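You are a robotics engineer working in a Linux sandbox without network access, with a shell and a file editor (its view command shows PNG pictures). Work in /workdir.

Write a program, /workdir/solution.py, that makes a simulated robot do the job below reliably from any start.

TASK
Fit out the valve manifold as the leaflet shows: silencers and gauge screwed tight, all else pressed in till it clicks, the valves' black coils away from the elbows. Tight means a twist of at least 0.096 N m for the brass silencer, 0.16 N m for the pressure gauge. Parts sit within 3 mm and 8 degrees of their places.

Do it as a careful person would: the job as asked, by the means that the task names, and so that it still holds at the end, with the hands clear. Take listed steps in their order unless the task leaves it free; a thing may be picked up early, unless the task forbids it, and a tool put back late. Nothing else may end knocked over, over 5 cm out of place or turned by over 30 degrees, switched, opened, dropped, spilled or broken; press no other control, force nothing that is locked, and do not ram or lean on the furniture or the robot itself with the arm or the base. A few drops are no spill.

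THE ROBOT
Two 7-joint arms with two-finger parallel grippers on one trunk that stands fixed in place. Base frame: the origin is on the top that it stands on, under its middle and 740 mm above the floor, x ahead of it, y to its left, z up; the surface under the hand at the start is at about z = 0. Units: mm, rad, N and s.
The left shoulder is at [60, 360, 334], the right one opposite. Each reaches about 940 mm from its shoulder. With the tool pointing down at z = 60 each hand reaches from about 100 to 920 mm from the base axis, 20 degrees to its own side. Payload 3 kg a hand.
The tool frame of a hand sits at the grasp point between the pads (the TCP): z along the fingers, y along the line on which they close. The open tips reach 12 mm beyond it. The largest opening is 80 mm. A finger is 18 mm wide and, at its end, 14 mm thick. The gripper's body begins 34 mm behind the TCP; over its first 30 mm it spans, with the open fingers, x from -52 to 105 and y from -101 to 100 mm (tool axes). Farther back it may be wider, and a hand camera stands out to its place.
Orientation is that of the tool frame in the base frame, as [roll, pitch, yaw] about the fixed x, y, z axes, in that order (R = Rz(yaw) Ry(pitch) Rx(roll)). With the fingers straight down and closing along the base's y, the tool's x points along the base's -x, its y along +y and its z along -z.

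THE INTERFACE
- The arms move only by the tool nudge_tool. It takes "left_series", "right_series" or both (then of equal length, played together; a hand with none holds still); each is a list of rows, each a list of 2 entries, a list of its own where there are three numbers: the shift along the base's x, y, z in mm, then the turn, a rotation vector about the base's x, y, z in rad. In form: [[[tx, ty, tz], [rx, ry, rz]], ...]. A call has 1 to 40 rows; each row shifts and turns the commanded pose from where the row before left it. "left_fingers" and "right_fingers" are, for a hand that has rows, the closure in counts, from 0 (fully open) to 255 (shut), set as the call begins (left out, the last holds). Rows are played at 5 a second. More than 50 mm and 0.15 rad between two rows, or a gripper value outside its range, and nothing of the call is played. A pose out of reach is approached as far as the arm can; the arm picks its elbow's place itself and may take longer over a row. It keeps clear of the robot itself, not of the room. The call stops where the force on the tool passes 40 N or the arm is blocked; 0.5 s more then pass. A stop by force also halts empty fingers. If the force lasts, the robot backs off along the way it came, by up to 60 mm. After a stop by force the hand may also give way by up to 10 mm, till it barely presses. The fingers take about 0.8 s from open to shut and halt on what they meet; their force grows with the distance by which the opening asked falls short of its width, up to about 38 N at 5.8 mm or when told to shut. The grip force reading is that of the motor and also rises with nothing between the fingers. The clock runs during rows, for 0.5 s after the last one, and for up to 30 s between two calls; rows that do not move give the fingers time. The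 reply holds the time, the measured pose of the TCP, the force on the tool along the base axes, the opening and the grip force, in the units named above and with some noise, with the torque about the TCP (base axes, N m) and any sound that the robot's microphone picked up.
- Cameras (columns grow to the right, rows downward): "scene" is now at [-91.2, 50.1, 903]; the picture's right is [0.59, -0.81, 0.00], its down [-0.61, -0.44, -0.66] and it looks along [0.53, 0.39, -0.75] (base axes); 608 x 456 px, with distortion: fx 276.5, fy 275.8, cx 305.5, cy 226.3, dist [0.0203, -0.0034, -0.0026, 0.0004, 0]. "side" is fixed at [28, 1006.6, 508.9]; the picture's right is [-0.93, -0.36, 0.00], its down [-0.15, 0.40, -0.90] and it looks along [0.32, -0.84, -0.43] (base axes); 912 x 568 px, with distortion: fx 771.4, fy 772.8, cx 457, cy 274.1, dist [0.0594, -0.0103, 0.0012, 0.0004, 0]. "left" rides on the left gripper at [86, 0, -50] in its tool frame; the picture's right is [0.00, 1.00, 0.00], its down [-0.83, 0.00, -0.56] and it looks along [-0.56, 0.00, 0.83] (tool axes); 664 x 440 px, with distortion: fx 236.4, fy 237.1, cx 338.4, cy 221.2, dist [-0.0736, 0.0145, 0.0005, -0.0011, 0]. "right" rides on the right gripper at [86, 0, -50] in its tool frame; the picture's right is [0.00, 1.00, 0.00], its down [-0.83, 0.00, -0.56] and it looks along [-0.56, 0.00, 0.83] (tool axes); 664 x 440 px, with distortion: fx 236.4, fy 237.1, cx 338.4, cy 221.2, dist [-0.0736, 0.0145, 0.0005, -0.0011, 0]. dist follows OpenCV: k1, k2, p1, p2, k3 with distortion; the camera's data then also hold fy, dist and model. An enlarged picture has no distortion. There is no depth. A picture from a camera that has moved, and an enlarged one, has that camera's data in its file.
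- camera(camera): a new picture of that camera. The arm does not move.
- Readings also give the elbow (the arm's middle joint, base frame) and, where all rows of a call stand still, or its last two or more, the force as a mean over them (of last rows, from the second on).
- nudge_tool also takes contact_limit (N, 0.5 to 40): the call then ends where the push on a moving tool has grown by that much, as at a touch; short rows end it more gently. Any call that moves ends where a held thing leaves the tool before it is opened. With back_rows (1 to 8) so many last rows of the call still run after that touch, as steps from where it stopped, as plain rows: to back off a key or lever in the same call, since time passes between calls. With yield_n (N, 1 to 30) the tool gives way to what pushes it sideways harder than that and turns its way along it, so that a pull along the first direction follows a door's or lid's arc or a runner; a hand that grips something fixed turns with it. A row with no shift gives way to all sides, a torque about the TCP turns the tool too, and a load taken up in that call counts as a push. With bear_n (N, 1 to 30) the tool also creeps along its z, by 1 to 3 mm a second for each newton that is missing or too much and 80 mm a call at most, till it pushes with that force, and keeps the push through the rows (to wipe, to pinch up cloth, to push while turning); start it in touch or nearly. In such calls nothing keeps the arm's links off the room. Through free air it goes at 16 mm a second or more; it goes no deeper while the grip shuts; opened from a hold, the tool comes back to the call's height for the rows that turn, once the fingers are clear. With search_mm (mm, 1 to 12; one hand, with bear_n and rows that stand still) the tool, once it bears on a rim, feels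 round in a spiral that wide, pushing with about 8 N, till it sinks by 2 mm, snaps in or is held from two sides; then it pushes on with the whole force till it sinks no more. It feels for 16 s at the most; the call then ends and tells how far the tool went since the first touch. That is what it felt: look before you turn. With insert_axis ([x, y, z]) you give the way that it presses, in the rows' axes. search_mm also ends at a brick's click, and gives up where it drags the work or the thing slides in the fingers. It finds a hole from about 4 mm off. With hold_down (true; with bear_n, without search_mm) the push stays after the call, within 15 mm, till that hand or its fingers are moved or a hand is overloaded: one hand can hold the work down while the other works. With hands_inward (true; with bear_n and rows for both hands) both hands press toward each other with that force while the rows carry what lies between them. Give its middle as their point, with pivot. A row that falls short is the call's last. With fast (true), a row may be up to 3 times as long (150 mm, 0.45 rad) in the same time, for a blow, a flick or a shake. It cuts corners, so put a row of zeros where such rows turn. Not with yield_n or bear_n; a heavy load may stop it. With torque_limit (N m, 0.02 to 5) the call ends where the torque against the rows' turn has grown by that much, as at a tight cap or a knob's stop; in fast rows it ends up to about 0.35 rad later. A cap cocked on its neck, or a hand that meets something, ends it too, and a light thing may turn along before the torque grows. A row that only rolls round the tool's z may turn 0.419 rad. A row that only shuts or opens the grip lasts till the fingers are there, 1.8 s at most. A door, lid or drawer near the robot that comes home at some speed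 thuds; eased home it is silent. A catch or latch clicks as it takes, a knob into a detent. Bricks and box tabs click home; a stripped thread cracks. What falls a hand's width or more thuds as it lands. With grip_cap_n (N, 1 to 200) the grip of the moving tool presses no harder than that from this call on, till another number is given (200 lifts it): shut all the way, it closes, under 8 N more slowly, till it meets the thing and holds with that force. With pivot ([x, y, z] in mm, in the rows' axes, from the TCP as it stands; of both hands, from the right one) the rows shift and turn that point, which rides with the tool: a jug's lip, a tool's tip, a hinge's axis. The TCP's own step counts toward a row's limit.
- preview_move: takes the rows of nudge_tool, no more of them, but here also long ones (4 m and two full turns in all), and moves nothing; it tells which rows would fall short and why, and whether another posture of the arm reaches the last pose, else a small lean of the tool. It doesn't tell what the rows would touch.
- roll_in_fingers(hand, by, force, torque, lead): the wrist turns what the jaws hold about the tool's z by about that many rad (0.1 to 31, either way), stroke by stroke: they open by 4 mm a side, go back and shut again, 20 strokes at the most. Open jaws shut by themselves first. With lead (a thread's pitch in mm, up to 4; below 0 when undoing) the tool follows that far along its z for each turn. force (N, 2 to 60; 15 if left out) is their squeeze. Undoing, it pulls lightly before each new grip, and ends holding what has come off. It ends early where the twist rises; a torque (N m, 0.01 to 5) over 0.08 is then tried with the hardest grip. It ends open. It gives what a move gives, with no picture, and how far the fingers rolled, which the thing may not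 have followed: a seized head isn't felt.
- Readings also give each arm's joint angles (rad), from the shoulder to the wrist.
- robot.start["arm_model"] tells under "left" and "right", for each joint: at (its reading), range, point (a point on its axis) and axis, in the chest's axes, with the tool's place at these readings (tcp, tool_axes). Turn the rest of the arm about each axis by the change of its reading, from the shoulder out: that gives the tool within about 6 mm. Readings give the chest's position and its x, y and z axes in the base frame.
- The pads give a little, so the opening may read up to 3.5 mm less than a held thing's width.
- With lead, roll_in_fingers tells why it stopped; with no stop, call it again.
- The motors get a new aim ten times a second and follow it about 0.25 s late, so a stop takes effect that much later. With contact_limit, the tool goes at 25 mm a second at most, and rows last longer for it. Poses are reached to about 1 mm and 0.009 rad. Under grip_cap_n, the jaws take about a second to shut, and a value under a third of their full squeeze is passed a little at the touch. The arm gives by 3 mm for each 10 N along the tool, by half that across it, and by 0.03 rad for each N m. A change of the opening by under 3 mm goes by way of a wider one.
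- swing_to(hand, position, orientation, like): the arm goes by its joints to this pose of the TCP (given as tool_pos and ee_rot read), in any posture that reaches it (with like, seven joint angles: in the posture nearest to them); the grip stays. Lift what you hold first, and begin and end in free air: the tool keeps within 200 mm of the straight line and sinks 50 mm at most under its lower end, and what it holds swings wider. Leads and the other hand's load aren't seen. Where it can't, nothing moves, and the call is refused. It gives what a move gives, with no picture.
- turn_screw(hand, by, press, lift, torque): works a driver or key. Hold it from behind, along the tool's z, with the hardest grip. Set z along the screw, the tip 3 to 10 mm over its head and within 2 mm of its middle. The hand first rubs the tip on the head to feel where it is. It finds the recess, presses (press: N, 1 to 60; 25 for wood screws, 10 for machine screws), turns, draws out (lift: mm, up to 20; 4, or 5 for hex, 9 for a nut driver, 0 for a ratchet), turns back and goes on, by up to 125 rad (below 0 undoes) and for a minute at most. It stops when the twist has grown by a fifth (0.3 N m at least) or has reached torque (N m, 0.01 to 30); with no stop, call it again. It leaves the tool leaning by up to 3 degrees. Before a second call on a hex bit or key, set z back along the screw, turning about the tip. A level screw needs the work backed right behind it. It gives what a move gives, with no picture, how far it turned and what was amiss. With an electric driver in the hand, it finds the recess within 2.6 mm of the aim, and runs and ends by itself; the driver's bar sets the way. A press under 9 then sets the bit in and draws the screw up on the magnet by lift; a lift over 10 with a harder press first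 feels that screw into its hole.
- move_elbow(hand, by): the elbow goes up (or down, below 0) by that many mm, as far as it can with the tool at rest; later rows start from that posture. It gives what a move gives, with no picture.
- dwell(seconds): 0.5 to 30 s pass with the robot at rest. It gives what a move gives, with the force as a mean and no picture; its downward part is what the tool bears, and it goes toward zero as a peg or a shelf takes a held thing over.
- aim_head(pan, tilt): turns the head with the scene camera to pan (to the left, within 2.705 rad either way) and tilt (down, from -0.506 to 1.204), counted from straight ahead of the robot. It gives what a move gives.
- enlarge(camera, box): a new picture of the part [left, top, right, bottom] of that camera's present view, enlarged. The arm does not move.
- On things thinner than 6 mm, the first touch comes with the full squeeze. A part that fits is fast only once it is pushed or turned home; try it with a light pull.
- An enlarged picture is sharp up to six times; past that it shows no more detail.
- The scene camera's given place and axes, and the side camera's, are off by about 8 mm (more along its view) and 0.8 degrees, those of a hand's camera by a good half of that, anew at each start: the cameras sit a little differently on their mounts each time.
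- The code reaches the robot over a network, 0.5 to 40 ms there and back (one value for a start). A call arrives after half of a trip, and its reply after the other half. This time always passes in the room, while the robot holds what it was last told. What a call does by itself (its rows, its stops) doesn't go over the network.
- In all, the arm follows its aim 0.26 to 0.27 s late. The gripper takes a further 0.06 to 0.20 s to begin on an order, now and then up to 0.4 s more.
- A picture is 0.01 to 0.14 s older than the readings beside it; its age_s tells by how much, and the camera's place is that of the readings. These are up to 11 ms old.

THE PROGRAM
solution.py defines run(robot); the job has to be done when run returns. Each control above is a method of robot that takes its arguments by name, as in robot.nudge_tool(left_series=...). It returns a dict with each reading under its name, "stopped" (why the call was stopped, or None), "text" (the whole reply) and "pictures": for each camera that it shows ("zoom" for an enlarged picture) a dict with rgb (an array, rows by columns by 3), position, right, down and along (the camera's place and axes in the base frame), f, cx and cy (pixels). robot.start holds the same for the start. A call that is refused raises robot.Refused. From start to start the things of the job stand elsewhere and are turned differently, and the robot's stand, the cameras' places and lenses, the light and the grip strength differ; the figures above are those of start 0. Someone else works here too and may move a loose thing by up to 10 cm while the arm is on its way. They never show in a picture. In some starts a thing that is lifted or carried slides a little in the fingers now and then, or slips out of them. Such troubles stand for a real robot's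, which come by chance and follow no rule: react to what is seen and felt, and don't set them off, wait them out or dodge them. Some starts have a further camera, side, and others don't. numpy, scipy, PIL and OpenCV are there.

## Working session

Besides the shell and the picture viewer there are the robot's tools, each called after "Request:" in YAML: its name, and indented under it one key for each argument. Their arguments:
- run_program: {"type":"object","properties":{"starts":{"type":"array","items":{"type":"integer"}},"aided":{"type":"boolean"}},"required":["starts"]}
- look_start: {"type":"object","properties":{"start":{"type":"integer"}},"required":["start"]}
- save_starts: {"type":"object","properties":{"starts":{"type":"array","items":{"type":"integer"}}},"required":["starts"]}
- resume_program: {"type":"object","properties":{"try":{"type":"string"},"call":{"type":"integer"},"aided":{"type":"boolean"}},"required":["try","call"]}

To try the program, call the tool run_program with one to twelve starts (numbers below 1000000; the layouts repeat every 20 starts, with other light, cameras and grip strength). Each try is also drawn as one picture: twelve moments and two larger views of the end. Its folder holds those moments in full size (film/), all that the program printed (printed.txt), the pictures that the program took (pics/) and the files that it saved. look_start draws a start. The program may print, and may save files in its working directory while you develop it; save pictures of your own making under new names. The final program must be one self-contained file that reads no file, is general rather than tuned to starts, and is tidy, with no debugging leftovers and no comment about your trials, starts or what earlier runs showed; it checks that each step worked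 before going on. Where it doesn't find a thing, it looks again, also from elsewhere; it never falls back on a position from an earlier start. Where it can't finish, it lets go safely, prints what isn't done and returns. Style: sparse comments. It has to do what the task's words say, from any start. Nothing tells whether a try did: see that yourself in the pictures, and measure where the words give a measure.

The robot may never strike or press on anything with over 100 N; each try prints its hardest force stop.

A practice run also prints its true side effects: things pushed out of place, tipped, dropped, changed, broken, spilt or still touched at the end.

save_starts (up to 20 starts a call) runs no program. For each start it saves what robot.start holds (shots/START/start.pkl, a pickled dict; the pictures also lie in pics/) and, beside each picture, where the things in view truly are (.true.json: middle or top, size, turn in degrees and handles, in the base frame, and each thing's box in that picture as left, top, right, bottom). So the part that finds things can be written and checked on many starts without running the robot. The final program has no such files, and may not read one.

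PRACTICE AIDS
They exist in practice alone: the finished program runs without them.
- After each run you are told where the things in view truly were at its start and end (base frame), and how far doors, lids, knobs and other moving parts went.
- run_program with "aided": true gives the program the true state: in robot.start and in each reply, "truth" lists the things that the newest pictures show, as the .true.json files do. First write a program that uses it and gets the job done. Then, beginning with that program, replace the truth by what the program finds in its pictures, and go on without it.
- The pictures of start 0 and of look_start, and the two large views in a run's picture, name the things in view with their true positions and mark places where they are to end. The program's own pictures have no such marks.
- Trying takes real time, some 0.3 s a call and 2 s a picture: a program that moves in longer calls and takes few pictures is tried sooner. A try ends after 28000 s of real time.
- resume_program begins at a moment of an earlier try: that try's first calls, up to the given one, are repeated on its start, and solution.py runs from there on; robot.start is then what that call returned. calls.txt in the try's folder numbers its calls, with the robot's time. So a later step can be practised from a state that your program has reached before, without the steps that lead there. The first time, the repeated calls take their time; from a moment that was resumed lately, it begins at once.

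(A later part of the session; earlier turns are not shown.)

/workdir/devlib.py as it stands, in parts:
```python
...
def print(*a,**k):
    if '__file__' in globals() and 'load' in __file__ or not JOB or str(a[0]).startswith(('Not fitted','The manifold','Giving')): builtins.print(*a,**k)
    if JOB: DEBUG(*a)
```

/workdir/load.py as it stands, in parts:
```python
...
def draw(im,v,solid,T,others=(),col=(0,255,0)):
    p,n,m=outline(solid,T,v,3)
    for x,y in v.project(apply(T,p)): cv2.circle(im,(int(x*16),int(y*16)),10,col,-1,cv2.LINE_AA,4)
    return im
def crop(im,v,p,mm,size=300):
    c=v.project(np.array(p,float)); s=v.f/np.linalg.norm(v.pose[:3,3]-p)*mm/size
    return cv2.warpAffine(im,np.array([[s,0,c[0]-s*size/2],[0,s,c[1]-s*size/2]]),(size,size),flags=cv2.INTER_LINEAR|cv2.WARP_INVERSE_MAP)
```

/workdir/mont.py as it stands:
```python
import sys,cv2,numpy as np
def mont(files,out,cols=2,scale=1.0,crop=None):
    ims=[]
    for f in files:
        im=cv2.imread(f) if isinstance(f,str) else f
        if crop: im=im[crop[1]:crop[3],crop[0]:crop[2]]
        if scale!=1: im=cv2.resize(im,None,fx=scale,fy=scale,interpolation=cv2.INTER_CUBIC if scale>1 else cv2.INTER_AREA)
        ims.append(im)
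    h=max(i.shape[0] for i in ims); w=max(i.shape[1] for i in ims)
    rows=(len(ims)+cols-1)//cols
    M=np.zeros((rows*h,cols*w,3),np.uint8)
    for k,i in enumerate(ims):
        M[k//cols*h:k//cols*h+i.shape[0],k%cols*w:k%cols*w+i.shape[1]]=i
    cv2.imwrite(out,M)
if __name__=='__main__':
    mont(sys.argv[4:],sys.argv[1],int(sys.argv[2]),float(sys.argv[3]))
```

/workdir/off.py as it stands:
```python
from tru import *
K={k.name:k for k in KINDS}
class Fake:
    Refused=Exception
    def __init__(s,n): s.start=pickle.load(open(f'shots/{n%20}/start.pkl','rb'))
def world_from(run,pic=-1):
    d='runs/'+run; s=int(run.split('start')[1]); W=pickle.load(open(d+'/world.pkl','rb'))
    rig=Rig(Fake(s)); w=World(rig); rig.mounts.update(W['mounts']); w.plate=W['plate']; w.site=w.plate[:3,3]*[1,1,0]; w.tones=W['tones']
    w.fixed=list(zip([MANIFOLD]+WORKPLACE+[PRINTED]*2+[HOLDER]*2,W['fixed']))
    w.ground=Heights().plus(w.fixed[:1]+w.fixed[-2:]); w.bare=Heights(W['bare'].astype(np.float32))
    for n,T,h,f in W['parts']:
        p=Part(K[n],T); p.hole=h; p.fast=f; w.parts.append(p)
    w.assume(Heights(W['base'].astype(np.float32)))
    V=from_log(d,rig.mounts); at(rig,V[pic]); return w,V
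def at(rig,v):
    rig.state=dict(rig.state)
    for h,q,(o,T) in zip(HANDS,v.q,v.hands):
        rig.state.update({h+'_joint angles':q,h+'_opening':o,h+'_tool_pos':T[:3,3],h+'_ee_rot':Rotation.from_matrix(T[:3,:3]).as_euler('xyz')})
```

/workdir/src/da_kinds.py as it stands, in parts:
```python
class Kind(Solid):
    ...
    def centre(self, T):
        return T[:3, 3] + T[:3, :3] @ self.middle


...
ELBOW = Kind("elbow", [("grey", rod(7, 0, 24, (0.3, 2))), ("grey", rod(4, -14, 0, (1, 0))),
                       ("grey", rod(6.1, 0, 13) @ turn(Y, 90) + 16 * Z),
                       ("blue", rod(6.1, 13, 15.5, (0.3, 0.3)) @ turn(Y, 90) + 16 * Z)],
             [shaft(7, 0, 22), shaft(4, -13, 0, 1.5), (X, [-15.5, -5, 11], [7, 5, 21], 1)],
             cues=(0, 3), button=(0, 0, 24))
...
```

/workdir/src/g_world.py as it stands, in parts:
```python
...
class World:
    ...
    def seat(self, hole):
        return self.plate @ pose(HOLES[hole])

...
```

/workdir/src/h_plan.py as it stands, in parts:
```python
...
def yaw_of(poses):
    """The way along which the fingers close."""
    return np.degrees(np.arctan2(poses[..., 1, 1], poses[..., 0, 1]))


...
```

```bash
cd /workdir && W=230 ./dg 029_start55 1 400 | grep -A14 "c298\]\|c517\]" | grep -v "glance\|hover" | cut -c1-220 | head -10; echo; grep -n "judged\|searched\|lowered\|pressed" runs/029_start55/debug.txt | cut -c1-150; echo;  grep -n "judged\|searched\|lowered\|pressed\|held elbow\|insert" runs/029_start57/debug.txt | cut -c1-150 | tail -42
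```

```text
1530 #101 [c298] pick blue valve [313.9 469.7  26.8] t0.4 y81 left 4.06 18.00 31.00 0.38 False False
1569 #104    held 1.54 1.54 [-0.   0.1  0.3 -0.8  0.2 -0.1] [-0.1  0.2  0.4 -1.   0.1 -0.2]
1569 #104 [c313] held blue valve [311.8 470.4  94.5] t0.8 y81 1.54 17.90
1570 #104 [c313] onward 2.78 inf
1570 #104 [c313] insert left 2.78 27.00 0.87 [15.68 -0.21 33.99]
1616 #104 blue valve: no free way for the arm
1616 #104 [c315] TROUBLE no free way for the arm 
1670 #106    held 1.53 1.51 [ 0.2  0.1 -0.2 -0.2  0.  -0.3] [ 0.2  0.1 -0.2 -0.3 -0.  -0.4]
1670 #106 [c321] held blue valve [311.7 470.4  94.7] t1.0 y81 1.53 17.80
1670 #106 [c321] onward 6.78 inf

31:571 #66 [c145]  lowered 4.19 [ 1.4  2.1 -0.3]
32:575 #66 [c146]  pressed [ 1.9 -1.3  3.8] 4.81 False
38:867 #67 [c156]  judged silencer [224. 309.  40.] t0.0 y21 1.60 -0.03 [False False] True
47:947 #71 [c179]  lowered 1.61 [-0.2  0.3  0.6]
48:951 #71 [c180]  searched 5.11 [-0.3 -1.1  7.4] [ 0.2 -0.6  3.9  0.2  0.  -0. ] {'yield_n': 1}
49:955 #71 [c181]  pressed [-0.5  0.1  3.8] 3.89 False
52:1071 #72 [c188]  judged silencer [276. 309.  40.] t0.0 y1 1.58 0.02 [False False] True
73:1294 #91 [c260]  lowered 0.92 [0.2 0.4 0. ]
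74:1300 #91 [c261]  searched 3.82 [-0.8  0.1  6.9] [ 0.5 -0.1  5.2  0.2 -0.2 -0.1] {'yield_n': 1}
75:1306 #91 [c262]  pressed [0.9 1.3 3.8] 5.18 False
78:1448 #92 [c269]  judged gauge [249.7  97.   39. ] t0.0 y-21 0.99 0.45 [False False] True
103:1744 #107 [c336]  lowered 2.10 [-1.2 -0.4 -0.9]
104:1750 #107 [c337]  searched 7.00 [-1.3  1.   6.2] [ 0.1  0.4  5.   0.6 -0.3  0.3] {'yield_n': 1}
106:1757 #107 [c338]  pressed [-1.5  0.2 19.7] -0.70 True
107:1765 #108 [c343]  judged blue valve [263.9 263.   42.3] t0.0 y-0 1.55 1.31 [False False] True
122:1877 #115 [c381]  lowered 1.87 [1.  0.1 0.2]
123:1881 #115 [c382]  searched 6.67 [2.4 1.  8. ] [ 0.3 -0.4  5.3  0.2  0.2  0.4] {'yield_n': 1}
125:1886 #115 [c383]  pressed [-0.4  0.8 18.1] 0.03 True
126:1894 #116 [c388]  judged orange valve [263.9 226.9  41.9] t0.0 y-0 1.38 0.86 [False False] True
142:2097 #123 [c441]  lowered -0.84 [-0.4 -0.1  0. ]
143:2102 #123 [c442]  searched -0.74 [-0.3 -0.1  8.1] [ 0.6 -0.2 12.7 -0.2  0.2  0.1] {'yield_n': 1}
145:2115 #123 [c443]  searched 4.76 [-0.3  0.1 -1. ] [ 0.3 -3.4  7.2 -0.1  0.5  0.3] {'search_mm': 4}
146:2120 #123 [c444]  pressed [ 0.6  2.9 18.9] 6.34 False
148:2125 #123 [c445]  pressed [-2.   3.7 18.9] 0.04 True
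149:2132 #124 [c450]  judged blanking module [263.8 191.   28.1] t0.0 y-0 1.07 -0.91 [False False] True
158:2210 #128 [c479]  lowered 3.98 [ 0.7 -0.2 -3. ]
159:2215 #128 [c480]  searched 7.08 [0.  0.7 7.3] [ 0.3 -0.1  4.9 -0.2  0.1 -0.3] {'yield_n': 1}
161:2219 #128 [c481]  pressed [-1.6 -1.  17.8] -0.28 True
162:2227 #129 [c486]  judged green valve [263.8 155.   40.4] t0.0 y-0 1.51 -0.54 [False False] True
171:2301 #133 [c509]  lowered -0.26 [-0.6  0.1 -0.3]
172:2304 #133 [c510]  searched -0.16 [ 0.  -0.1  8.1] [ 0.   0.6 14.2  0.   0.2  0.1] {'yield_n': 1}
174:2310 #133 [c511]  searched 8.74 [-0.2  0.   0.7] [ 0.9  1.6  5.3 -0.8 -0.7  0.1] {'search_mm': 4}
176:2314 #133 [c512]  pressed [-1.1  0.  18.6] -0.24 True
177:2321 #134 [c517]  judged elbow [212.9 262.8  30.7] t0.0 y5 1.40 -0.34 [False False] True
206:2426 #138 [c556]  lowered 5.24 [-0.5  0.8 -1.3]
208:2431 #138 [c557]  pressed [-0.7 -0.3 17.5] -1.44 True
209:2438 #139 [c562]  judged elbow [212.9 226.9  31.2] t0.0 y3 1.07 0.16 [False False] True
228:2583 #149 [c620]  lowered 4.90 [-0.9  0.  -1.3]
230:2588 #149 [c621]  pressed [ 0.3  0.9 17.3] -0.30 True
231:2595 #150 [c626]  judged elbow [212.8 155.   30.3] t0.0 y1 1.49 -0.72 [False False] True
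240:2675 #154 [c657]  lowered 1.79 [-0.2 -0.3  1.5]
241:2680 #154 [c658]  searched 8.89 [0.6 1.1 7.3] [ 0.2 -0.1  3.1  0.2  0.   0. ] {'yield_n': 1}
243:2685 #154 [c659]  pressed [ 0.5 -1.6 18.5] -2.19 True
244:2693 #155 [c664]  judged plug [215.8 191.1  29.3] t0.0 y-20 1.17 -1.73 [False False] True
245:2713 #159 [c672]  judged silencer [276.  309.   39.6] t0.0 y19 1.52 -0.39 [False False] True
246:2715 #159 [c672]  judged silencer [224.  309.   39.8] t0.0 y20 1.63 -0.16 [False False] True
247:2717 #159 [c672]  judged orange valve [263.9 226.7  40.7] t0.0 y-1 1.34 -0.33 [False False] True
248:2718 #159 [c672]  judged blanking module [263.8 190.5  29.3] t0.0 y-2 0.73 0.27 [False False] True
249:2720 #159 [c672]  judged green valve [263.8 154.9  40.9] t0.0 y-0 1.56 -0.13 [False False] True
250:2722 #159 [c672]  judged elbow [212.9 226.8  30.6] t0.0 y4 1.10 -0.41 [False False] True
251:2723 #159 [c672]  judged elbow [212.8 155.1  30.6] t0.0 y0 1.45 -0.38 [False False] True
252:2724 #159 [c672]  judged elbow [212.9 262.8  30.9] t0.0 y5 1.39 -0.06 [False False] True
253:2726 #159 [c672]  judged plug [215.8 191.   31.8] t0.0 y-20 1.12 0.80 [False False] True
254:2727 #159 [c672]  judged gauge [249.7  97.   38.8] t0.0 y-20 1.17 0.20 [False False] True
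255:2729 #159 [c672]  judged blue valve [263.9 263.   41.7] t0.0 y-0 1.46 0.67 [False False] True

132:1749 #121 [c409]  judged blanking module [314.  141.   29.3] t0.0 y0 0.95 0.21 [False False] True
154:1933 #134 [c475] insert right 3.01 22.50 0.18 [16.65 -0.1  30.49]
159:1953 #137 [c482] insert right 0.07 27.00 1.39 [16.5   0.44 32.11]
164:1983 #140 [c491] insert right 0.18 27.00 4.03 [17.26  0.36 38.59]
167:2005 #141 [c500]  lowered 1.49 [-0.7 -1.3  0.2]
168:2010 #141 [c501]  searched 4.19 [-0.6  4.   0.8] [ 0.1 -0.9  7.8  0.   0.1  1.2] {'yield_n': 1}
170:2015 #141 [c502]  pressed [-0.3  1.7 18.2] -0.39 True
171:2024 #142 [c507]  judged green valve [313.9 104.9  41.2] t0.0 y-0 1.01 0.17 [False False] True
175:2079 #145 [c521] held elbow [377.4 144.5  86.3] t1.1 y-50 1.08 12.70
177:2079 #145 [c521] insert right 0.55 18.50 1.13 [ 0.94 -0.56 24.78]
180:2102 #146 [c529]  lowered 4.78 [0.7 0.  0. ]
182:2107 #146 [c530]  pressed [-1.5 -0.5 18.7] -0.28 True
183:2116 #147 [c535]  judged elbow [263.2 213.3  31.3] t0.0 y-5 1.34 0.34 [False False] True
187:2175 #150 [c549] held elbow [280.2 -99.9  86.5] t0.6 y149 1.36 12.80
189:2176 #150 [c549] insert right 0.53 18.50 0.68 [ 0.22  0.04 23.42]
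192:2201 #151 [c558]  lowered 4.62 [-0.2  0.  -0.9]
194:2205 #151 [c559]  pressed [-0.5 -2.7 20.3] 0.08 True
195:2212 #152 [c564]  judged elbow [263.1 177.   31.5] t0.0 y2 1.07 0.47 [False False] True
199:2266 #155 [c580] held elbow [ 525.2 -144.1   86.9] t0.2 y54 1.35 19.90
207:2347 #161 [c612] held elbow [338.8 -61.8  87.3] t0.6 y-121 1.15 13.10
209:2347 #161 [c612] insert right 0.02 23.00 0.17 [-0.59 -0.21 17.59]
212:2373 #162 [c620]  lowered 2.29 [ 0.7 -0.7  1. ]
213:2376 #162 [c621]  searched 9.09 [-0.8 -0.2  7.1] [ 0.3  0.   4.9  0.2  0.1 -0.2] {'yield_n': 1}
215:2380 #162 [c622]  pressed [-0.4 -0.2 17.9] -0.39 True
216:2386 #163 [c627]  judged elbow [262.9 105.   30.9] t0.0 y1 1.55 -0.14 [False False] True
222:2417 #166 [c641] insert right 2.20 20.50 14.86 [-2.7   0.65 21.84]
227:2457 #169 [c652] insert right 2.19 20.50 14.69 [-2.8   0.03 23.02]
230:2474 #170 [c660]  lowered 2.22 [-0.6 -1.5  0.1]
231:2478 #170 [c661]  searched 8.92 [ 0.8 -0.2  8. ] [ 0.3 -0.3  3.1  0.2 -0.1  0. ] {'yield_n': 1}
233:2482 #170 [c662]  pressed [ 0.1 -1.1 18.9] -2.32 True
234:2489 #171 [c667]  judged plug [266.  141.1  29. ] t0.0 y-20 1.45 -1.98 [False False] True
235:2507 #175 [c675]  judged silencer [274.3 259.   39.9] t0.0 y20 1.57 -0.11 [False False] True
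236:2509 #175 [c675]  judged silencer [326.3 258.9  39.7] t0.0 y-0 1.64 -0.29 [False False] True
237:2511 #175 [c675]  judged blue valve [314.2 212.8  40.1] t0.0 y-1 1.48 -0.85 [False False] True
238:2513 #175 [c675]  judged blanking module [314.  141.   28.8] t0.0 y-0 0.96 -0.22 [False False] True
239:2515 #175 [c675]  judged green valve [313.9 104.9  41. ] t0.0 y-1 1.60 -0.03 [False False] True
240:2517 #175 [c675]  judged elbow [262.9 105.   30.8] t0.0 y0 1.35 -0.16 [False False] True
241:2519 #175 [c675]  judged elbow [263.2 213.3  30.6] t0.0 y-5 1.18 -0.37 [False False] True
242:2521 #175 [c675]  judged elbow [263.1 177.   30.7] t0.0 y2 1.23 -0.32 [False False] True
243:2523 #175 [c675]  judged plug [266.  141.1  28.4] t0.0 y-20 1.31 -2.63 [False False] True
244:2525 #175 [c675]  judged gauge [299.7  47.   38.9] t0.0 y20 1.20 0.34 [False False] True
245:2528 #175 [c675]  judged orange valve [314.1 176.7  40.8] t0.0 y-1 1.46 -0.19 [False False] True
```

```bash
cd /workdir && sed -n 334,344p runs/029_start55/calls.txt | cut -c1-330; echo; sed -n 521,536p runs/029_start57/calls.txt | cut -c1-330; W=260 ./dg 029_start57 168 22; cat load.py
```

```text
334 1098.9 s nudge_tool
335 1100.5 s nudge_tool
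336 1102.2 s nudge_tool
337 1105.3 s nudge_tool
338 1108.5 s nudge_tool
339 1109.5 s nudge_tool
340 1110.9 s nudge_tool
341 1112.4 s nudge_tool
342 1113.2 s nudge_tool
343 1113.2 s enlarge
344 1116.4 s nudge_tool

521 1242.4 s enlarge
522 1245.4 s swing_to
523 1248.2 s swing_to
524 1250.3 s swing_to
525 1251.5 s swing_to
526 1251.5 s enlarge
527 1252.5 s nudge_tool
528 1254.1 s nudge_tool
529 1256.4 s nudge_tool
530 1259.6 s nudge_tool
531 1260.6 s nudge_tool
532 1262.5 s nudge_tool
533 1264.0 s nudge_tool
534 1264.9 s nudge_tool
535 1265.0 s enlarge
536 1282.4 s nudge_tool
2102 #146 [c529]  lowered 4.78 [0.7 0.  0. ]
2107 #146       call 530 nudge_tool right [267.0, 212.9, 50.5] [-1.5, -0.5, 18.7] [-0.01, 0.01, 0.01] 12.80 {'heard': 'snap'}
2107 #146 [c530]  pressed [-1.5 -0.5 18.7] -0.28 True
2116 #147 [c535]  judged elbow [263.2 213.3  31.3] t0.0 y-5 1.34 0.34 [False False] True
2140 #147 [c535] pick elbow [281.1 -99.9  19.4] t0.6 y148 right 2.06 14 27.00 0.58 False False
2156 #148 [c539]  hover 1.48 [ 0.1  0.4 -0.  -0.   0.   0.2]
2175 #150    held 1.36 1.37 [-0.2 -0.7  0.2  0.2 -0.6 -0.4] [-0.2 -0.7  0.2  0.7 -0.7 -0.8]
2175 #150 [c549] held elbow [280.2 -99.9  86.5] t0.6 y149 1.36 12.80
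2176 #150 [c549] onward 0.53 inf
2176 #150 [c549] insert right 0.53 18.50 0.68 [ 0.22  0.04 23.42]
2195 #151 [c555]  glance 1.30 1.34 [ 0.7 -0.  -0.4  0.   0.1  0.1]
2201 #151       call 558 nudge_tool right [266.3, 177.0, 58.8] [-0.2, 0.0, -0.9] [0.03, 0.02, -0.02] 12.80 {'stopped': "stopped in row 8 (right hand): LIMIT's line, as far along as t", 'stopped in row 8 (right hand)': "the force on the tool changed by as much 
2201 #151 [c558]  lowered 4.62 [-0.2  0.  -0.9]
2205 #151       call 559 nudge_tool right [266.3, 177.0, 49.5] [-0.5, -2.7, 20.3] [-0.06, 0.04, 0.0] 12.80 {'heard': 'snap'}
2205 #151 [c559]  pressed [-0.5 -2.7 20.3] 0.08 True
2212 #152 [c564]  judged elbow [263.1 177.   31.5] t0.0 y2 1.07 0.47 [False False] True
2228 #152 [c564] pick elbow [ 526.2 -142.5   19.4] t0.5 y55 left 13.34 24.00 37.00 5.00 True False
2245 #153 [c570]  hover 1.56 [-0.2  0.3 -0.1  0.  -0.  -0.1]
2266 #155    held 1.35 1.34 [-0.1 -0.9  0.4  0.   0.7  0.2] [-0.1 -0.9  0.4  0.1  1.1  0.9]
2266 #155 [c580] held elbow [ 525.2 -144.1   86.9] t0.2 y54 1.35 19.90
2267 #155 [c580] put 0.02 [340.68 -61.4   36.24]
2288 #156 [c585]  glance 1.23 1.33 [-0.2  0.   0.1 -0.1 -0.   0.2]
import os; os.environ.setdefault('OMP_NUM_THREADS','1'); os.environ.setdefault('OPENBLAS_NUM_THREADS','1')
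import glob,json,cv2,pickle,sys,time
for f in sorted(glob.glob('/workdir/src/*.py')):
    exec(compile(open(f).read(),f,'exec'))
np.set_printoptions(precision=2,suppress=True,linewidth=200)
exec(open('/workdir/devlib.py').read())
from mont import mont
MOUNTS={h:CAMERA for h in HANDS}
def from_pics(d,hands,mounts=MOUNTS):
    out=[]
    for f,h in zip(sorted(glob.glob(d+'/pics/*_zoom.png')),hands):
        p=json.load(open(f[:-3]+'json')); p['rgb']=cv2.imread(f)[...,::-1].copy()
        v=View(p,h,None,80,mounts); v.tool=pose(p['position'],Rotation.from_matrix(np.array([p['right'],p['down'],p['along']]).T).as_matrix())@inverse(CAMERA); out.append(v)
    return out
def from_log(d,mounts=MOUNTS):
    out=[]
    for e in pickle.load(open(d+'/log.pkl','rb')):
        v=View.__new__(View); v.__dict__.update(e); v.rgb=cv2.imdecode(e['rgb'],1); v.mounts=mounts; v.__dict__.setdefault('hands',[(e.get('opening'),e['tool'])]); out.append(v)
    return out
def bgr(v): return v.rgb[...,::-1].copy()

def draw(im,v,solid,T,others=(),col=(0,255,0)):
    p,n,m=outline(solid,T,v,3)
    for x,y in v.project(apply(T,p)): cv2.circle(im,(int(x*16),int(y*16)),10,col,-1,cv2.LINE_AA,4)
    return im
def crop(im,v,p,mm,size=300):
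    c=v.project(np.array(p,float)); s=v.f/np.linalg.norm(v.pose[:3,3]-p)*mm/size
    return cv2.warpAffine(im,np.array([[s,0,c[0]-s*size/2],[0,s,c[1]-s*size/2]]),(size,size),flags=cv2.INTER_LINEAR|cv2.WARP_INVERSE_MAP)
```

```bash
cd /workdir && cat src/f_find.py; cat src/da_kinds.py
```

```text
# ---------------------------------------------------------------- finding things by their colours

SURE = 1.05


def tones(view):
    """Red against green, blue against green, and lightness, at half the picture's size."""
    red, green, blue = np.log(smoothed(view)[::2, ::2] + 6).transpose(2, 0, 1)
    return np.dstack([red - green, blue - green, (red + green + blue) / 3])


def bench_tone(views, site):
    """The commonest tone of the bench round the manifold."""
    spots = np.mgrid[-120:230:5, -390:310:5, :1].reshape(3, -1).T
    spots = site + spots[(np.abs(spots[:, :2] - [15, 0]) > [85, 165]).any(1) & (np.abs(spots[:, 0] - 165) > 55)]
    pixels = [view.project(spots) for view in views]
    every = np.vstack([tones(view)[tuple(p[view.shows(p, 2), ::-1].T.astype(int) // 2)]
                       for view, p in zip(views, pixels)])
    return np.median(every[np.linalg.norm((every - np.median(every, 0))[:, :2], axis=1) < 0.09], 0)


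@functools.lru_cache(maxsize=None)
def hand_solid(opening):
    return Solid(*[("robot", block(*box)) for box in np.vstack([fingers(opening), PALM[:1]])])


class Sight:
    """How well each pixel fits each colour, and what the known things in a picture already account for."""

    def __init__(self, view, bench, known):
        self.view = view
        a, b, light = (tones(view) - bench + [-0.17, 0.12, 0.1]).astype(np.float32).transpose(2, 0, 1)
        measures = (np.degrees(np.arctan2(b, a)) - 40) % 360 + 40, np.hypot(a, b), light
        self.fits = np.ones((len(COLOURS),) + a.shape, np.float32)
        for fit, ranges in zip(self.fits, COLOURS.values()):
            for value, low, high, soft in zip(measures, ranges[::2], ranges[1::2], (8, 0.05, 0.4)):
                fit *= np.clip(np.minimum(value - low, high - value) / soft + 0.5, 0, 1)
        deep = np.clip((-1.1 - light) / 0.3, 0, 1) * (measures[1] < 0.33)
        self.fits[TINT["black"]] = np.maximum(self.fits[TINT["black"]], deep)
        self.fits[TINT["bench"]] *= 1 - 0.6 * deep
        # What is small and stands out from a holder or from the manifold is no part of it.
        window = np.ones((int(11 * min(view.scale(view.on_plane(view.size / 2, 20)), 6)) | 1,) * 2)
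        light = cv2.blur(light, (3, 3))
        for colour, way in (("dark", cv2.MORPH_TOPHAT), ("metal", cv2.MORPH_BLACKHAT)):
            self.fits[TINT[colour]] *= np.clip(2 - cv2.morphologyEx(light, way, window) / 0.25, 0, 1)
        self.depth, self.explained = np.full(a.shape, np.inf, np.float32), self.fits[0].copy()
        self.behind, self.fits = np.zeros(a.shape, np.uint8), (self.fits * 255 + 0.5).astype(np.uint8)
        self.depth[[0, -1]] = self.depth[:, [0, -1]] = 0
        for solid, T in [(hand_solid(round(opening)), T) for opening, T in view.hands] + list(known):
            self.add(solid, T)

    def cells(self, pixels):
        return tuple(np.clip(pixels[..., k] / 2 + 0.5, 0, self.depth.shape[1 - k] - 1).astype(int) for k in (1, 0))

    def add(self, solid, T):
        rows, columns = self.cells(self.view.project(apply(T, solid.hull)))
        i, j = np.mgrid[rows.min():rows.max() + 1, columns.min():columns.max() + 1]
        met = depths(solid, T, self.view, np.dstack([j, i]) * 2)
        front = met.min(0) < self.depth[i, j]
        i, j, met = i[front], j[front], met[:, front]
        self.depth[i, j], self.behind[i, j] = met.min(0), solid.tints[met.argmin(0)]
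        self.explained[i, j] = self.fits[self.behind[i, j], i, j] / 255

    def evidence(self, colours, cells=(Ellipsis,)):
        fit = self.fits[(colours,) + cells] / np.float32(255)
        return fit - np.maximum(self.explained[cells], 0.5 - 0.5 * fit)


def agreement(solid, poses, sights):
    """For each pose, the area that speaks for it less the area against it; and its area in view."""
    points, colours, outside, areas = solid.looks
    total, shown = np.zeros((2, len(poses)))
    for sight, rows in itertools.product(sights, batches(np.arange(len(poses)), 400)):
        camera = inverse(poses[rows]) @ sight.view.pose
        way = ((camera[:, :3, 3] - solid.middle) @ WAYS.T).argmax(1)
        local = (points[way] - camera[:, None, :3, 3]) @ camera[:, :3, :3]
        cells = sight.cells(local[..., :2] * (sight.view.f / np.maximum(local[..., 2:], 1)) + sight.view.centre)
        seen = (local[..., 2] > 1) & (local[..., 2] < sight.depth[cells] + 2)
        value = sight.evidence(colours[way], cells)
        value = np.where(outside[way], -np.maximum(value, 0), value)
        total[rows] += (value * seen * areas[way]).sum(1)
        shown[rows] += ((seen & ~outside[way]) * areas[way]).sum(1)
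    return total, shown


def showing(sights, point, radius):
    return [s for s in sights if s.view.shows(s.view.project(point), -radius * s.view.scale(point))]


def unrest(kind, poses, ground):
    """From 0 to 1, how far a part would float above or sink into the ground."""
    points = apply(poses, kind.skin)
    above, below = (points[..., 2] - heights.under(points) for heights in ground.bounds)
    misses = np.maximum(above.min(-1), -below.min(-1))
    body = kind.skin[:, 2] > -0.1
    in_hole = (poses[..., 2, 2] > 0.97) & (ground.under(poses[..., :3, 3]) > 15)
    seated = np.maximum(above[..., body].min(-1), -below[..., body].min(-1))
    return np.clip((np.where(in_hole, np.minimum(misses, seated), misses) - 1.5) / 6, 0, 1)


def climb(solid, poses, sights, spread, ground=None, rounds=12, tries=20):
    """Each pose wanders towards more agreement, by steps that shrink from spread (3 mm, 3 degrees)."""
    middle = pose(solid.middle)
    poses, rows = poses @ middle, np.arange(len(poses))
    for size in np.geomspace(1, 0.15, rounds):
        steps = RNG.normal(0, size, (len(poses), tries, 6)) * np.r_[spread[:3], np.radians(spread[3:])]
        steps *= RNG.random(steps.shape) < 0.6
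        steps[:, 0] = 0
        turns = Rotation.from_rotvec(steps[..., 3:].reshape(-1, 3)).as_matrix().reshape(-1, tries, 3, 3)
        tried = pose(poses[:, None, :3, 3] + steps[..., :3], turns @ poses[:, None, :3, :3])
        flat = tried.reshape(-1, 4, 4) @ inverse(middle)
        scores, shown = agreement(solid, flat, sights)
        if ground:
            scores -= 0.2 * shown * unrest(solid, flat, ground)
        scores = scores.reshape(-1, tries)
        poses = tried[rows, scores.argmax(1)]
    order = np.argsort(-scores.max(1))
    return poses[order] @ inverse(middle)


def resting_poses(kind, piece, spot, floor):
    """Ways in which a part may stand or lie with one piece about a spot, and the group that each belongs to."""
    rolls = (0, 90, 180, 270) if kind.repeat == 360 else (0,)
    stances = [turn(Y, tilt) for tilt in (0, 180)] + [turn(Y, t) @ turn(Z, r) for t in (60, 90) for r in rolls]
    shifts = np.array([[x, y, 0] for x in (-1, 0, 1) for y in (-1, 0, 1)]) * kind.radius / 4.5
    anchor, poses, groups = kind.corners[piece].mean(0), [], []
    for k, stance in enumerate(stances):
        lowest = ((kind.hull - anchor) @ stance.T)[:, 2].min()
        for z in {0, floor, max(floor - kind.stem, 0) * (k == 0)}:
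            for yaw in range(0, 360 if k > 1 or kind.repeat == 360 else 1, 20):
                R = turn(Z, yaw) @ stance
                poses.append(pose(np.r_[spot[:2], z - lowest] - R @ anchor + shifts, R))
                groups += [4 * k + yaw // 90] * len(shifts)
    return np.concatenate(poses), np.array(groups)


def likely_spots(kind, piece, sights, region):
    """Places on the bench where the pictures agree on a patch of a piece's colour, each with a merit."""
    grid = np.stack(np.mgrid[region[0, 0]:region[1, 0]:4, region[0, 1]:region[1, 1]:4, 8:59:10], -1).astype(np.float32)
    main = kind.tints[piece]
    others = set(kind.tints) - {main, TINT["metal"]}
    width = np.sort(np.ptp(kind.corners[piece], axis=0))[:2].mean()
    sums, counts = np.zeros(grid.shape[:3]), np.full(grid.shape[:3], 0.7)
    for sight in sights:
        view = sight.view
        size = view.scale(view.on_plane(view.size / 2, 15)) / 2
        patch = np.maximum(sight.evidence(main), 0)
        patch = cv2.GaussianBlur(patch, (0, 0), size * width / 4) - cv2.blur(patch, (int(size * kind.radius * 2),) * 2)
        if others:
            trim = cv2.blur(np.max([sight.evidence(colour) for colour in others], 0), (2, 2))
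            patch *= np.maximum(cv2.dilate(trim, np.ones((int(size * kind.radius * 2),) * 2)), 0.4)
        cells = sight.cells(view.project(grid))
        seen = (grid - view.pose[:3, 3]) @ view.pose[:3, 2] < sight.depth[cells]
        sums += patch[cells] * seen
        counts += seen
    merit = sums / counts
    peaks = np.argwhere((merit == ndimage.maximum_filter(merit, (7, 7, 11))) & (merit > 0.04))
    return [(merit[tuple(p)], piece, grid[tuple(p)]) for p in peaks]


def refine(solid, T, sights, reaches=(2, 1.2, 0.7, 0.5), stiffness=(0.3,) * 6, axes=np.eye(3)):
    """Fits a solid's rims to the edges in the pictures; also gives the share of the rims that found one.

    Stiffness holds it to the given pose, for each mm along and each degree about the axes.
    """
    prior = T
    hold = np.array(stiffness) * np.repeat([1, 180 / np.pi], 3)
    hold = hold[:, None] * np.kron(np.eye(2), axes.T)
    for reach in reaches:
        rows, misses, weights = [np.zeros((0, 6))], [[]], [[]]
        for sight in sights:
            view = sight.view
            scale = view.scale(apply(T, solid.middle[None])[0])
            points, normals, _ = outline(solid, T, view, max(scale * solid.radius / 25, 2.5))
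            points = apply(T, points)
            pixels = view.project(points)
            depth = (points - view.pose[:3, 3]) @ view.pose[:3, 2]
            free = np.all([depth < sight.depth[sight.cells(pixels + k * normals)] + 4 for k in (-2, 3)], 0)
            if free.sum() < 3:
                continue
            points, normals, pixels = points[free], normals[free], pixels[free]
            offsets, sure = find_edges(view, pixels, normals, max(reach * scale, 1.2))
            slopes = np.transpose([((view.project(points + e * 0.01) - pixels) * normals).sum(1) for e in (X, Y, Z)])
            slopes *= 100 / scale
            rows.append(np.c_[slopes, np.cross(points - T[:3, 3], slopes)])
            misses.append(offsets / scale)
            weights.append(sure * min(scale / 3, 1.5))
        rows, misses, weights = np.vstack(rows), np.concatenate(misses), np.concatenate(weights)
        step = np.zeros(6)
        for _ in range(6):
            w = weights / (1 + ((misses - rows @ step) / (0.4 * reach)) ** 2)
            step = np.linalg.solve(rows.T * w @ rows + hold.T @ hold,
                                   rows.T * w @ misses + hold.T @ hold @ difference(T, prior))
        T = stepped(T, step)
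    found = (weights > 0.15) & (np.abs(misses - rows @ step) < 0.6)
    return T, found.sum() / (len(found) + 10)


def quality(solid, T, sights):
    total, shown = agreement(solid, T[None], sights)
    return total[0] / (shown[0] + 0.2 * solid.radius ** 2)


def unlike(kind, A, B):
    axes = 0 if kind.repeat == 360 else 2
    return np.abs(A[:3, axes:3] - B[:3, axes:3]).max() > 0.35 or np.linalg.norm(A[:3, 3] - B[:3, 3]) > 6


def mark(kind, T, sights, ground=None, **options):
    """A pose after fitting, and its mark: about 1.4 for the real thing."""
    T, edges = refine(kind, T, sights, **options)
    return T, quality(kind, T, sights) + edges - (0.4 * unrest(kind, T, ground) if ground else 0)


def distinct(kind, poses):
    kept = []
    for T in poses:
        if all(unlike(kind, T, U) for U in kept):
            kept.append(T)
    return kept


def examine(kind, piece, spot, sights, ground, effort):
    """The best pose, with its mark, for a part that has one piece at about a spot."""
    poses, groups = resting_poses(kind, piece, spot, ground.under(spot + ring(8, 0, 6)).max())
    scores, shown = agreement(kind, poses, sights)
    order = np.argsort(-scores + 0.1 * shown * unrest(kind, poses, ground))
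    firsts = order[np.sort(np.unique(groups[order], return_index=True)[1])]
    firsts = firsts[(np.arange(len(firsts)) < 3 * effort) | (groups[firsts] < 4)]
    poses = climb(kind, poses[firsts], sights, (4, 4, 0, 0, 0, 12), ground, rounds=8, tries=14)
    if quality(kind, poses[0], sights) < 0.08:
        return poses[0], 0
    upright = [T for T in poses if T[2, 2] > 0.99][:2]
    freed = climb(kind, poses[:2 * effort], sights, (2, 2, 2, 8, 8, 6), ground, rounds=10, tries=16)
    poses = distinct(kind, upright) + distinct(kind, freed)[:effort]
    fitted = sorted((mark(kind, T, sights, ground, reaches=(2, 1.2)) for T in poses), key=lambda f: -f[1])
    return max((mark(kind, T, sights, ground, reaches=(1.2, 0.7, 0.5)) for T, _ in fitted[:2]), key=lambda f: f[1])


def polish(kind, T, sights, ground):
    """Tries the poses that look much the same, and those close by."""
    body = pose(kind.corners[0].mean(0))
    best = mark(kind, T, sights, ground)
    for a, b in itertools.product((0, 90, 180, 270), (0, 180)):
        twin = T @ body @ pose(R=turn(X, a) @ turn(Z, b)) @ inverse(body)
        if unlike(kind, T, twin) and quality(kind, twin, sights) > quality(kind, T, sights) - 0.3:
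            best = max(best, mark(kind, twin, sights, ground), key=lambda f: f[1])
    for _ in range(4 if best[0][2, 2] > 0.998 else 16):
        near = stepped(best[0] @ body, RNG.normal(0, [1, 1, 1.5, 0.12, 0.12, 0.08])) @ inverse(body)
        best = max(best, mark(kind, near, sights, ground), key=lambda f: f[1])
    return best


def fit_held(kind, expected, sights, tool):
    """The pose of a part between the fingers, with its mark; it may have slid or swung in them."""
    axes, spun = tool[:3, :3], kind.repeat == 60
    guesses = [expected @ pose(R=turn(Z, yaw)) for yaw in ((0, 20, 40) if spun else (0,))]
    firm = max((mark(kind, T, sights, stiffness=(0.7, 1.5, 0.7, 1, 1, 0.7), axes=axes) for T in guesses),
               key=lambda f: f[1])
    swung = np.array([tool @ pose(R=turn(Y, angle)) @ inverse(tool) @ firm[0] for angle in (0, 0, 15, -15, 40, -40)])
    loose = distinct(kind, [firm[0], *climb(kind, swung, sights, (3, 3, 3, 4, 4, 4))])[:4]
    loose = max((mark(kind, T, sights, stiffness=(0.2, 0.5, 0.2, 0.3, 0.1, 0.3), axes=axes) for T in loose),
                key=lambda f: f[1])
    DEBUG("   held", firm[1], loose[1], local(expected, firm[0], axes), local(expected, loose[0], axes))  # DEV
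    return loose if loose[1] > firm[1] + 0.06 else firm


def search(kind, sights, region, ground, count):
    """Where in a region of the bench count parts of a kind may be, as poses with their marks, the best first."""
    spots = [spot for piece in kind.cues for spot in likely_spots(kind, piece, sights, region)]
    found = []
    for _, piece, spot in sorted(spots, key=lambda spot: -spot[0])[:8 + 6 * count]:
        sure = [T for T, merit in found if merit > SURE]
        if len(sure) < count and all(np.linalg.norm(kind.centre(T) - spot) > kind.radius for T in sure):
            found.append(examine(kind, piece, spot, showing(sights, spot, kind.radius / 2), ground, 3))
    kept = []
    for T, merit in sorted(found, key=lambda f: -f[1]):
        if all(np.linalg.norm(kind.centre(T) - kind.centre(U)) > max(kind.radius / 2, 14) for U, _ in kept):
            kept.append((T, merit))
    return kept


def find_fixture(solid, sights, region):
    """The pose of a large thing that stands flat on the bench, about square to the robot."""
    poses = pose(np.mgrid[region[0, 0]:region[1, 0]:25, region[0, 1]:region[1, 1]:35, :1].reshape(3, -1).T)
    poses = poses[np.argsort(-agreement(solid, poses, sights)[0])[:4]]
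    T = climb(solid, poses, sights, (12, 12, 0, 0, 0, 5), rounds=16)[0]
    return refine(solid, T, sights, (8, 4, 2, 1), (0.1, 0.1, 30, 30, 30, 0.1))[0]


def clutter(sights, region):
    """The heights of all else that stands on the bench, and where the bench has been seen to be bare."""
    (left, near), (right, far) = region[:, :2].astype(int) // 2 * 2
    grid = np.stack(np.mgrid[left:right:2, near:far:2, 5:62:7], -1).astype(np.float32)
    plain, odd = np.zeros((2,) + grid.shape[:3])
    for sight in sights:
        cells = sight.cells(sight.view.project(grid))
        seen = (grid - sight.view.pose[:3, 3]) @ sight.view.pose[:3, 2] < sight.depth[cells]
        seen &= sight.behind[cells] != TINT["robot"]
        seen &= sight.evidence(TINT["black"], cells) < 0.3
        plain += seen * (sight.explained[cells] > 0.3)
        odd += seen * (sight.explained[cells] <= 0.3)
    filled = ndimage.binary_opening(odd > 5 * plain, np.ones((3, 3, 1)))
    levels = np.cumprod(filled, axis=2).sum(2)
    maps = Heights(), Heights()
    for heights, values in zip(maps, (np.where(levels > 1, 7 * levels + 3, 0), plain[..., 0] > 0)):
        i, j = heights.cells(np.array([left, near]))
        heights.grid[i:i + right - left, j:j + far - near] = np.kron(values, np.ones((2, 2)))
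    return maps


class Kind(Solid):
    """A sort of part. Its origin lies on its seat, z points up from there and x towards a valve's coil.

    A hold is the axis that the fingers close along (None round a shaft), the box between them, and a cost.
    Entry is how far it drops into its hole by itself, and the button is where a fingertip presses it home.
    """

    def __init__(self, name, pieces, holds, repeat=360, torque=0.0, lead=0.0, entry=8.0, cues=(0,), button=(0, 0, 0)):
        super().__init__(*pieces)
        self.name, self.holds, self.repeat, self.cues = name, holds, repeat, cues
        self.torque, self.lead, self.entry, self.button = torque, lead, entry, np.array(button)
        self.stem = -self.low[2]
        self.skin = np.vstack([corners[::len(corners) // 24 + 1] for corners in self.corners])

    def surface(self):
        points, _, outside, _ = self.looks
        return np.vstack([self.hull, points[~outside][::25]])

    def centre(self, T):
        return T[:3, 3] + T[:3, :3] @ self.middle


def shaft(radius, low, high, cost=0.0):
    return None, [-radius, -radius, low], [radius, radius, high], cost


def module(name, height, pieces, upright_hold):
    pins = [("metal", rod(4.5, -12, 0, (1, 0))), ("metal", rod(3, -12, 0, (1, 0)) + 30 * X)]
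    body = [-13, -9, 0], [43, 9, height]
    return Kind(name, pieces + pins, [(Y, *body, 0), (X, *body, 0.4), upright_hold], button=(12, 0, height))


def valve(colour):
    return module(colour + " valve", 34, [(colour, block([-13, -9, 0], [23, 9, 34], 0.6)),
                                          ("black", block([23, -9, 0], [43, 9, 42], 0.8))],
                  (Z, [-5, -5, -12], [5, 5, 34.5], 3))


BLUE, ORANGE, GREEN = valve("blue"), valve("orange"), valve("green")
BLANK = module("blanking module", 18, [("cream", block([-13, -9, 0], [43, 9, 18], 0.6)),
                                       ("black", block([34.5, -9.1, 17], [38.5, 9.1, 18.1]))],
               (Z, [7, -9, 0], [24.5, 9, 18], 1.5))
SILENCER = Kind("silencer", [("brass", rod(9, 7.5, 37, (0, 1.5))), ("brass", rod(10.4, 0, 7.5, (0.3, 0.3), 6)),
                             ("brass", rod(4.8, -9, 0, (0.7, 0)))],
                [shaft(9, 8, 36), shaft(10.4, 0, 8, 0.8)], repeat=60, torque=0.096, lead=1.2, entry=5)
GAUGE = Kind("gauge", [("black", rod(21, 12, 34, (2, 2), 48)), ("brass", rod(9.25, 0, 12, (0.3, 0), 6)),
                       ("brass", rod(6.5, -9, 0, (0.7, 0))), ("paper", rod(18.4, 33, 34.1, n=48))],
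             [shaft(21, 14, 32), shaft(9.25, 0, 12, 1.5)], repeat=60, torque=0.16, lead=1.4, entry=3.3, cues=(0, 3))
ELBOW = Kind("elbow", [("grey", rod(7, 0, 24, (0.3, 2))), ("grey", rod(4, -14, 0, (1, 0))),
                       ("grey", rod(6.1, 0, 13) @ turn(Y, 90) + 16 * Z),
                       ("blue", rod(6.1, 13, 15.5, (0.3, 0.3)) @ turn(Y, 90) + 16 * Z)],
             [shaft(7, 0, 22), shaft(4, -13, 0, 1.5), (X, [-15.5, -5, 11], [7, 5, 21], 1)],
             cues=(0, 3), button=(0, 0, 24))
PLUG = Kind("plug", [("red", rod(7, 0, 18)), ("red", rod(8, 18, 22, (0.3, 1))), ("red", rod(4, -12, 0, (1, 0)))],
            [shaft(7, 0, 18), shaft(8, 8, 22), shaft(4, -11, 0, 1.5)], repeat=1, button=(0, 0, 22))
KINDS = (SILENCER, GAUGE, BLUE, ORANGE, BLANK, GREEN, ELBOW, PLUG)

# The leaflet's steps: what goes into which hole.
STEPS = [(SILENCER, 12), (SILENCER, 13), (GAUGE, 14), (BLUE, 1), (ORANGE, 4), (BLANK, 7), (GREEN, 10),
         (ELBOW, 0), (ELBOW, 3), (ELBOW, 9), (PLUG, 6)]

MANIFOLD = Solid(("metal", block([-48, -130, -26], [48, 130, 0], 1)), ("metal", block([-11, -146, -26], [11, 146, -18])))
HOLDER = Solid(("dark", block([-42, -108, 0], [42, 108, 20], 1)))
LEAFLET = Solid(("paper", np.array([[x, y, z] for y in (-210, 210) for x, z in ((0, 0), (193, 0), (193, 265))], float)))
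```

```bash
cd /workdir && cat > y2.py <<'E'
from off import *
run=sys.argv[1]; w,V=world_from(run); ims=[]
hole=int(sys.argv[2])
for k in map(int,sys.argv[3].split(',')):
    v=V[k]; print(k,v.tag,v.hand,[round(yaw_of(T),1) for _,T in v.hands],[T[:3,3].round(1) for _,T in v.hands])
    if v.tag in('judge','review'): c=ELBOW.centre(w.seat(hole)); im=draw(bgr(v),v,ELBOW,w.seat(hole))
    elif v.tag in ('held','glance'): c=v.hands[1][1][:3,3]; im=bgr(v)
    else: c=np.array(eval(sys.argv[4]),float); im=bgr(v)
    ims.append(crop(im,v,c,60,400))
while len(ims)%4: ims.append(ims[0]*0)
cv2.imwrite('v/a.png',np.vstack([np.hstack(ims[i:i+4]) for i in range(0,len(ims),4)]))
E
python3 y2.py 029_start57 0 142,143,144,145,146,171,172,173 "[377,144,19]"; W=200 ./dg 029_start57 160 10
```

```text
142 hover right [np.float64(65.9), np.float64(-150.2)] [array([ 306.8,  249.1, 1070.2]), array([378.6, 141.2,  87.3])]
143 held right [np.float64(-11.3), np.float64(-150.0)] [array([485.2, 271.9, 185.8]), array([379.3, 141.4, 106.2])]
144 held left [np.float64(-11.3), np.float64(-150.0)] [array([485.2, 271.9, 185.8]), array([379.3, 141.4, 106.2])]
145 glance right [np.float64(66.0), np.float64(-99.9)] [array([ 307.,  250., 1070.]), array([266.9, 211.9, 104.9])]
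146 judge right [np.float64(66.0), np.float64(-99.8)] [array([ 307. ,  249.7, 1070. ]), array([266.1, 210.1, 101.3])]
171 review right [np.float64(66.0), np.float64(60.0)] [array([ 306.3,  249.7, 1070.1]), array([274.8, 224.9, 190.1])]
172 review right [np.float64(65.9), np.float64(-150.1)] [array([ 306.3,  249.6, 1070.1]), array([314.6, 185.3, 190.3])]
173 review right [np.float64(65.9), np.float64(120.0)] [array([ 306.3,  249.6, 1070.1]), array([285.5, 191.8, 194.9])]
2042 #142 [c507] pick elbow [376.5 143.8  18.5] t0.3 y-50 right 2.27 14 27.00 0.29 False False
2058 #143 [c511]  hover 1.54 [ 0.9  0.4  0.  -0.   0.  -0.1]
2079 #145    held 1.08 1.08 [-1.1 -0.3 -0.5  0.3  0.9  0.4] [-1.1 -0.3 -0.6  0.4  1.   5. ]
2079 #145 [c521] held elbow [377.4 144.5  86.3] t1.1 y-50 1.08 12.70
2079 #145 [c521] onward 0.55 inf
2079 #145 [c521] insert right 0.55 18.50 1.13 [ 0.94 -0.56 24.78]
2095 #146 [c526]  glance 1.29 0.82 [-0.8  0.   0.6 -0.1 -0.1  0. ]
2102 #146       call 529 nudge_tool right [267.1, 212.7, 60.0] [0.7, 0.0, 0.0] [0.01, 0.0, -0.01] 12.60 {'stopped': "stopped in row 9 (right hand): LIMIT's line, as far along as t", 'stopped in row 9 
2102 #146 [c529]  lowered 4.78 [0.7 0.  0. ]
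2107 #146       call 530 nudge_tool right [267.0, 212.9, 50.5] [-1.5, -0.5, 18.7] [-0.01, 0.01, 0.01] 12.80 {'heard': 'snap'}
```

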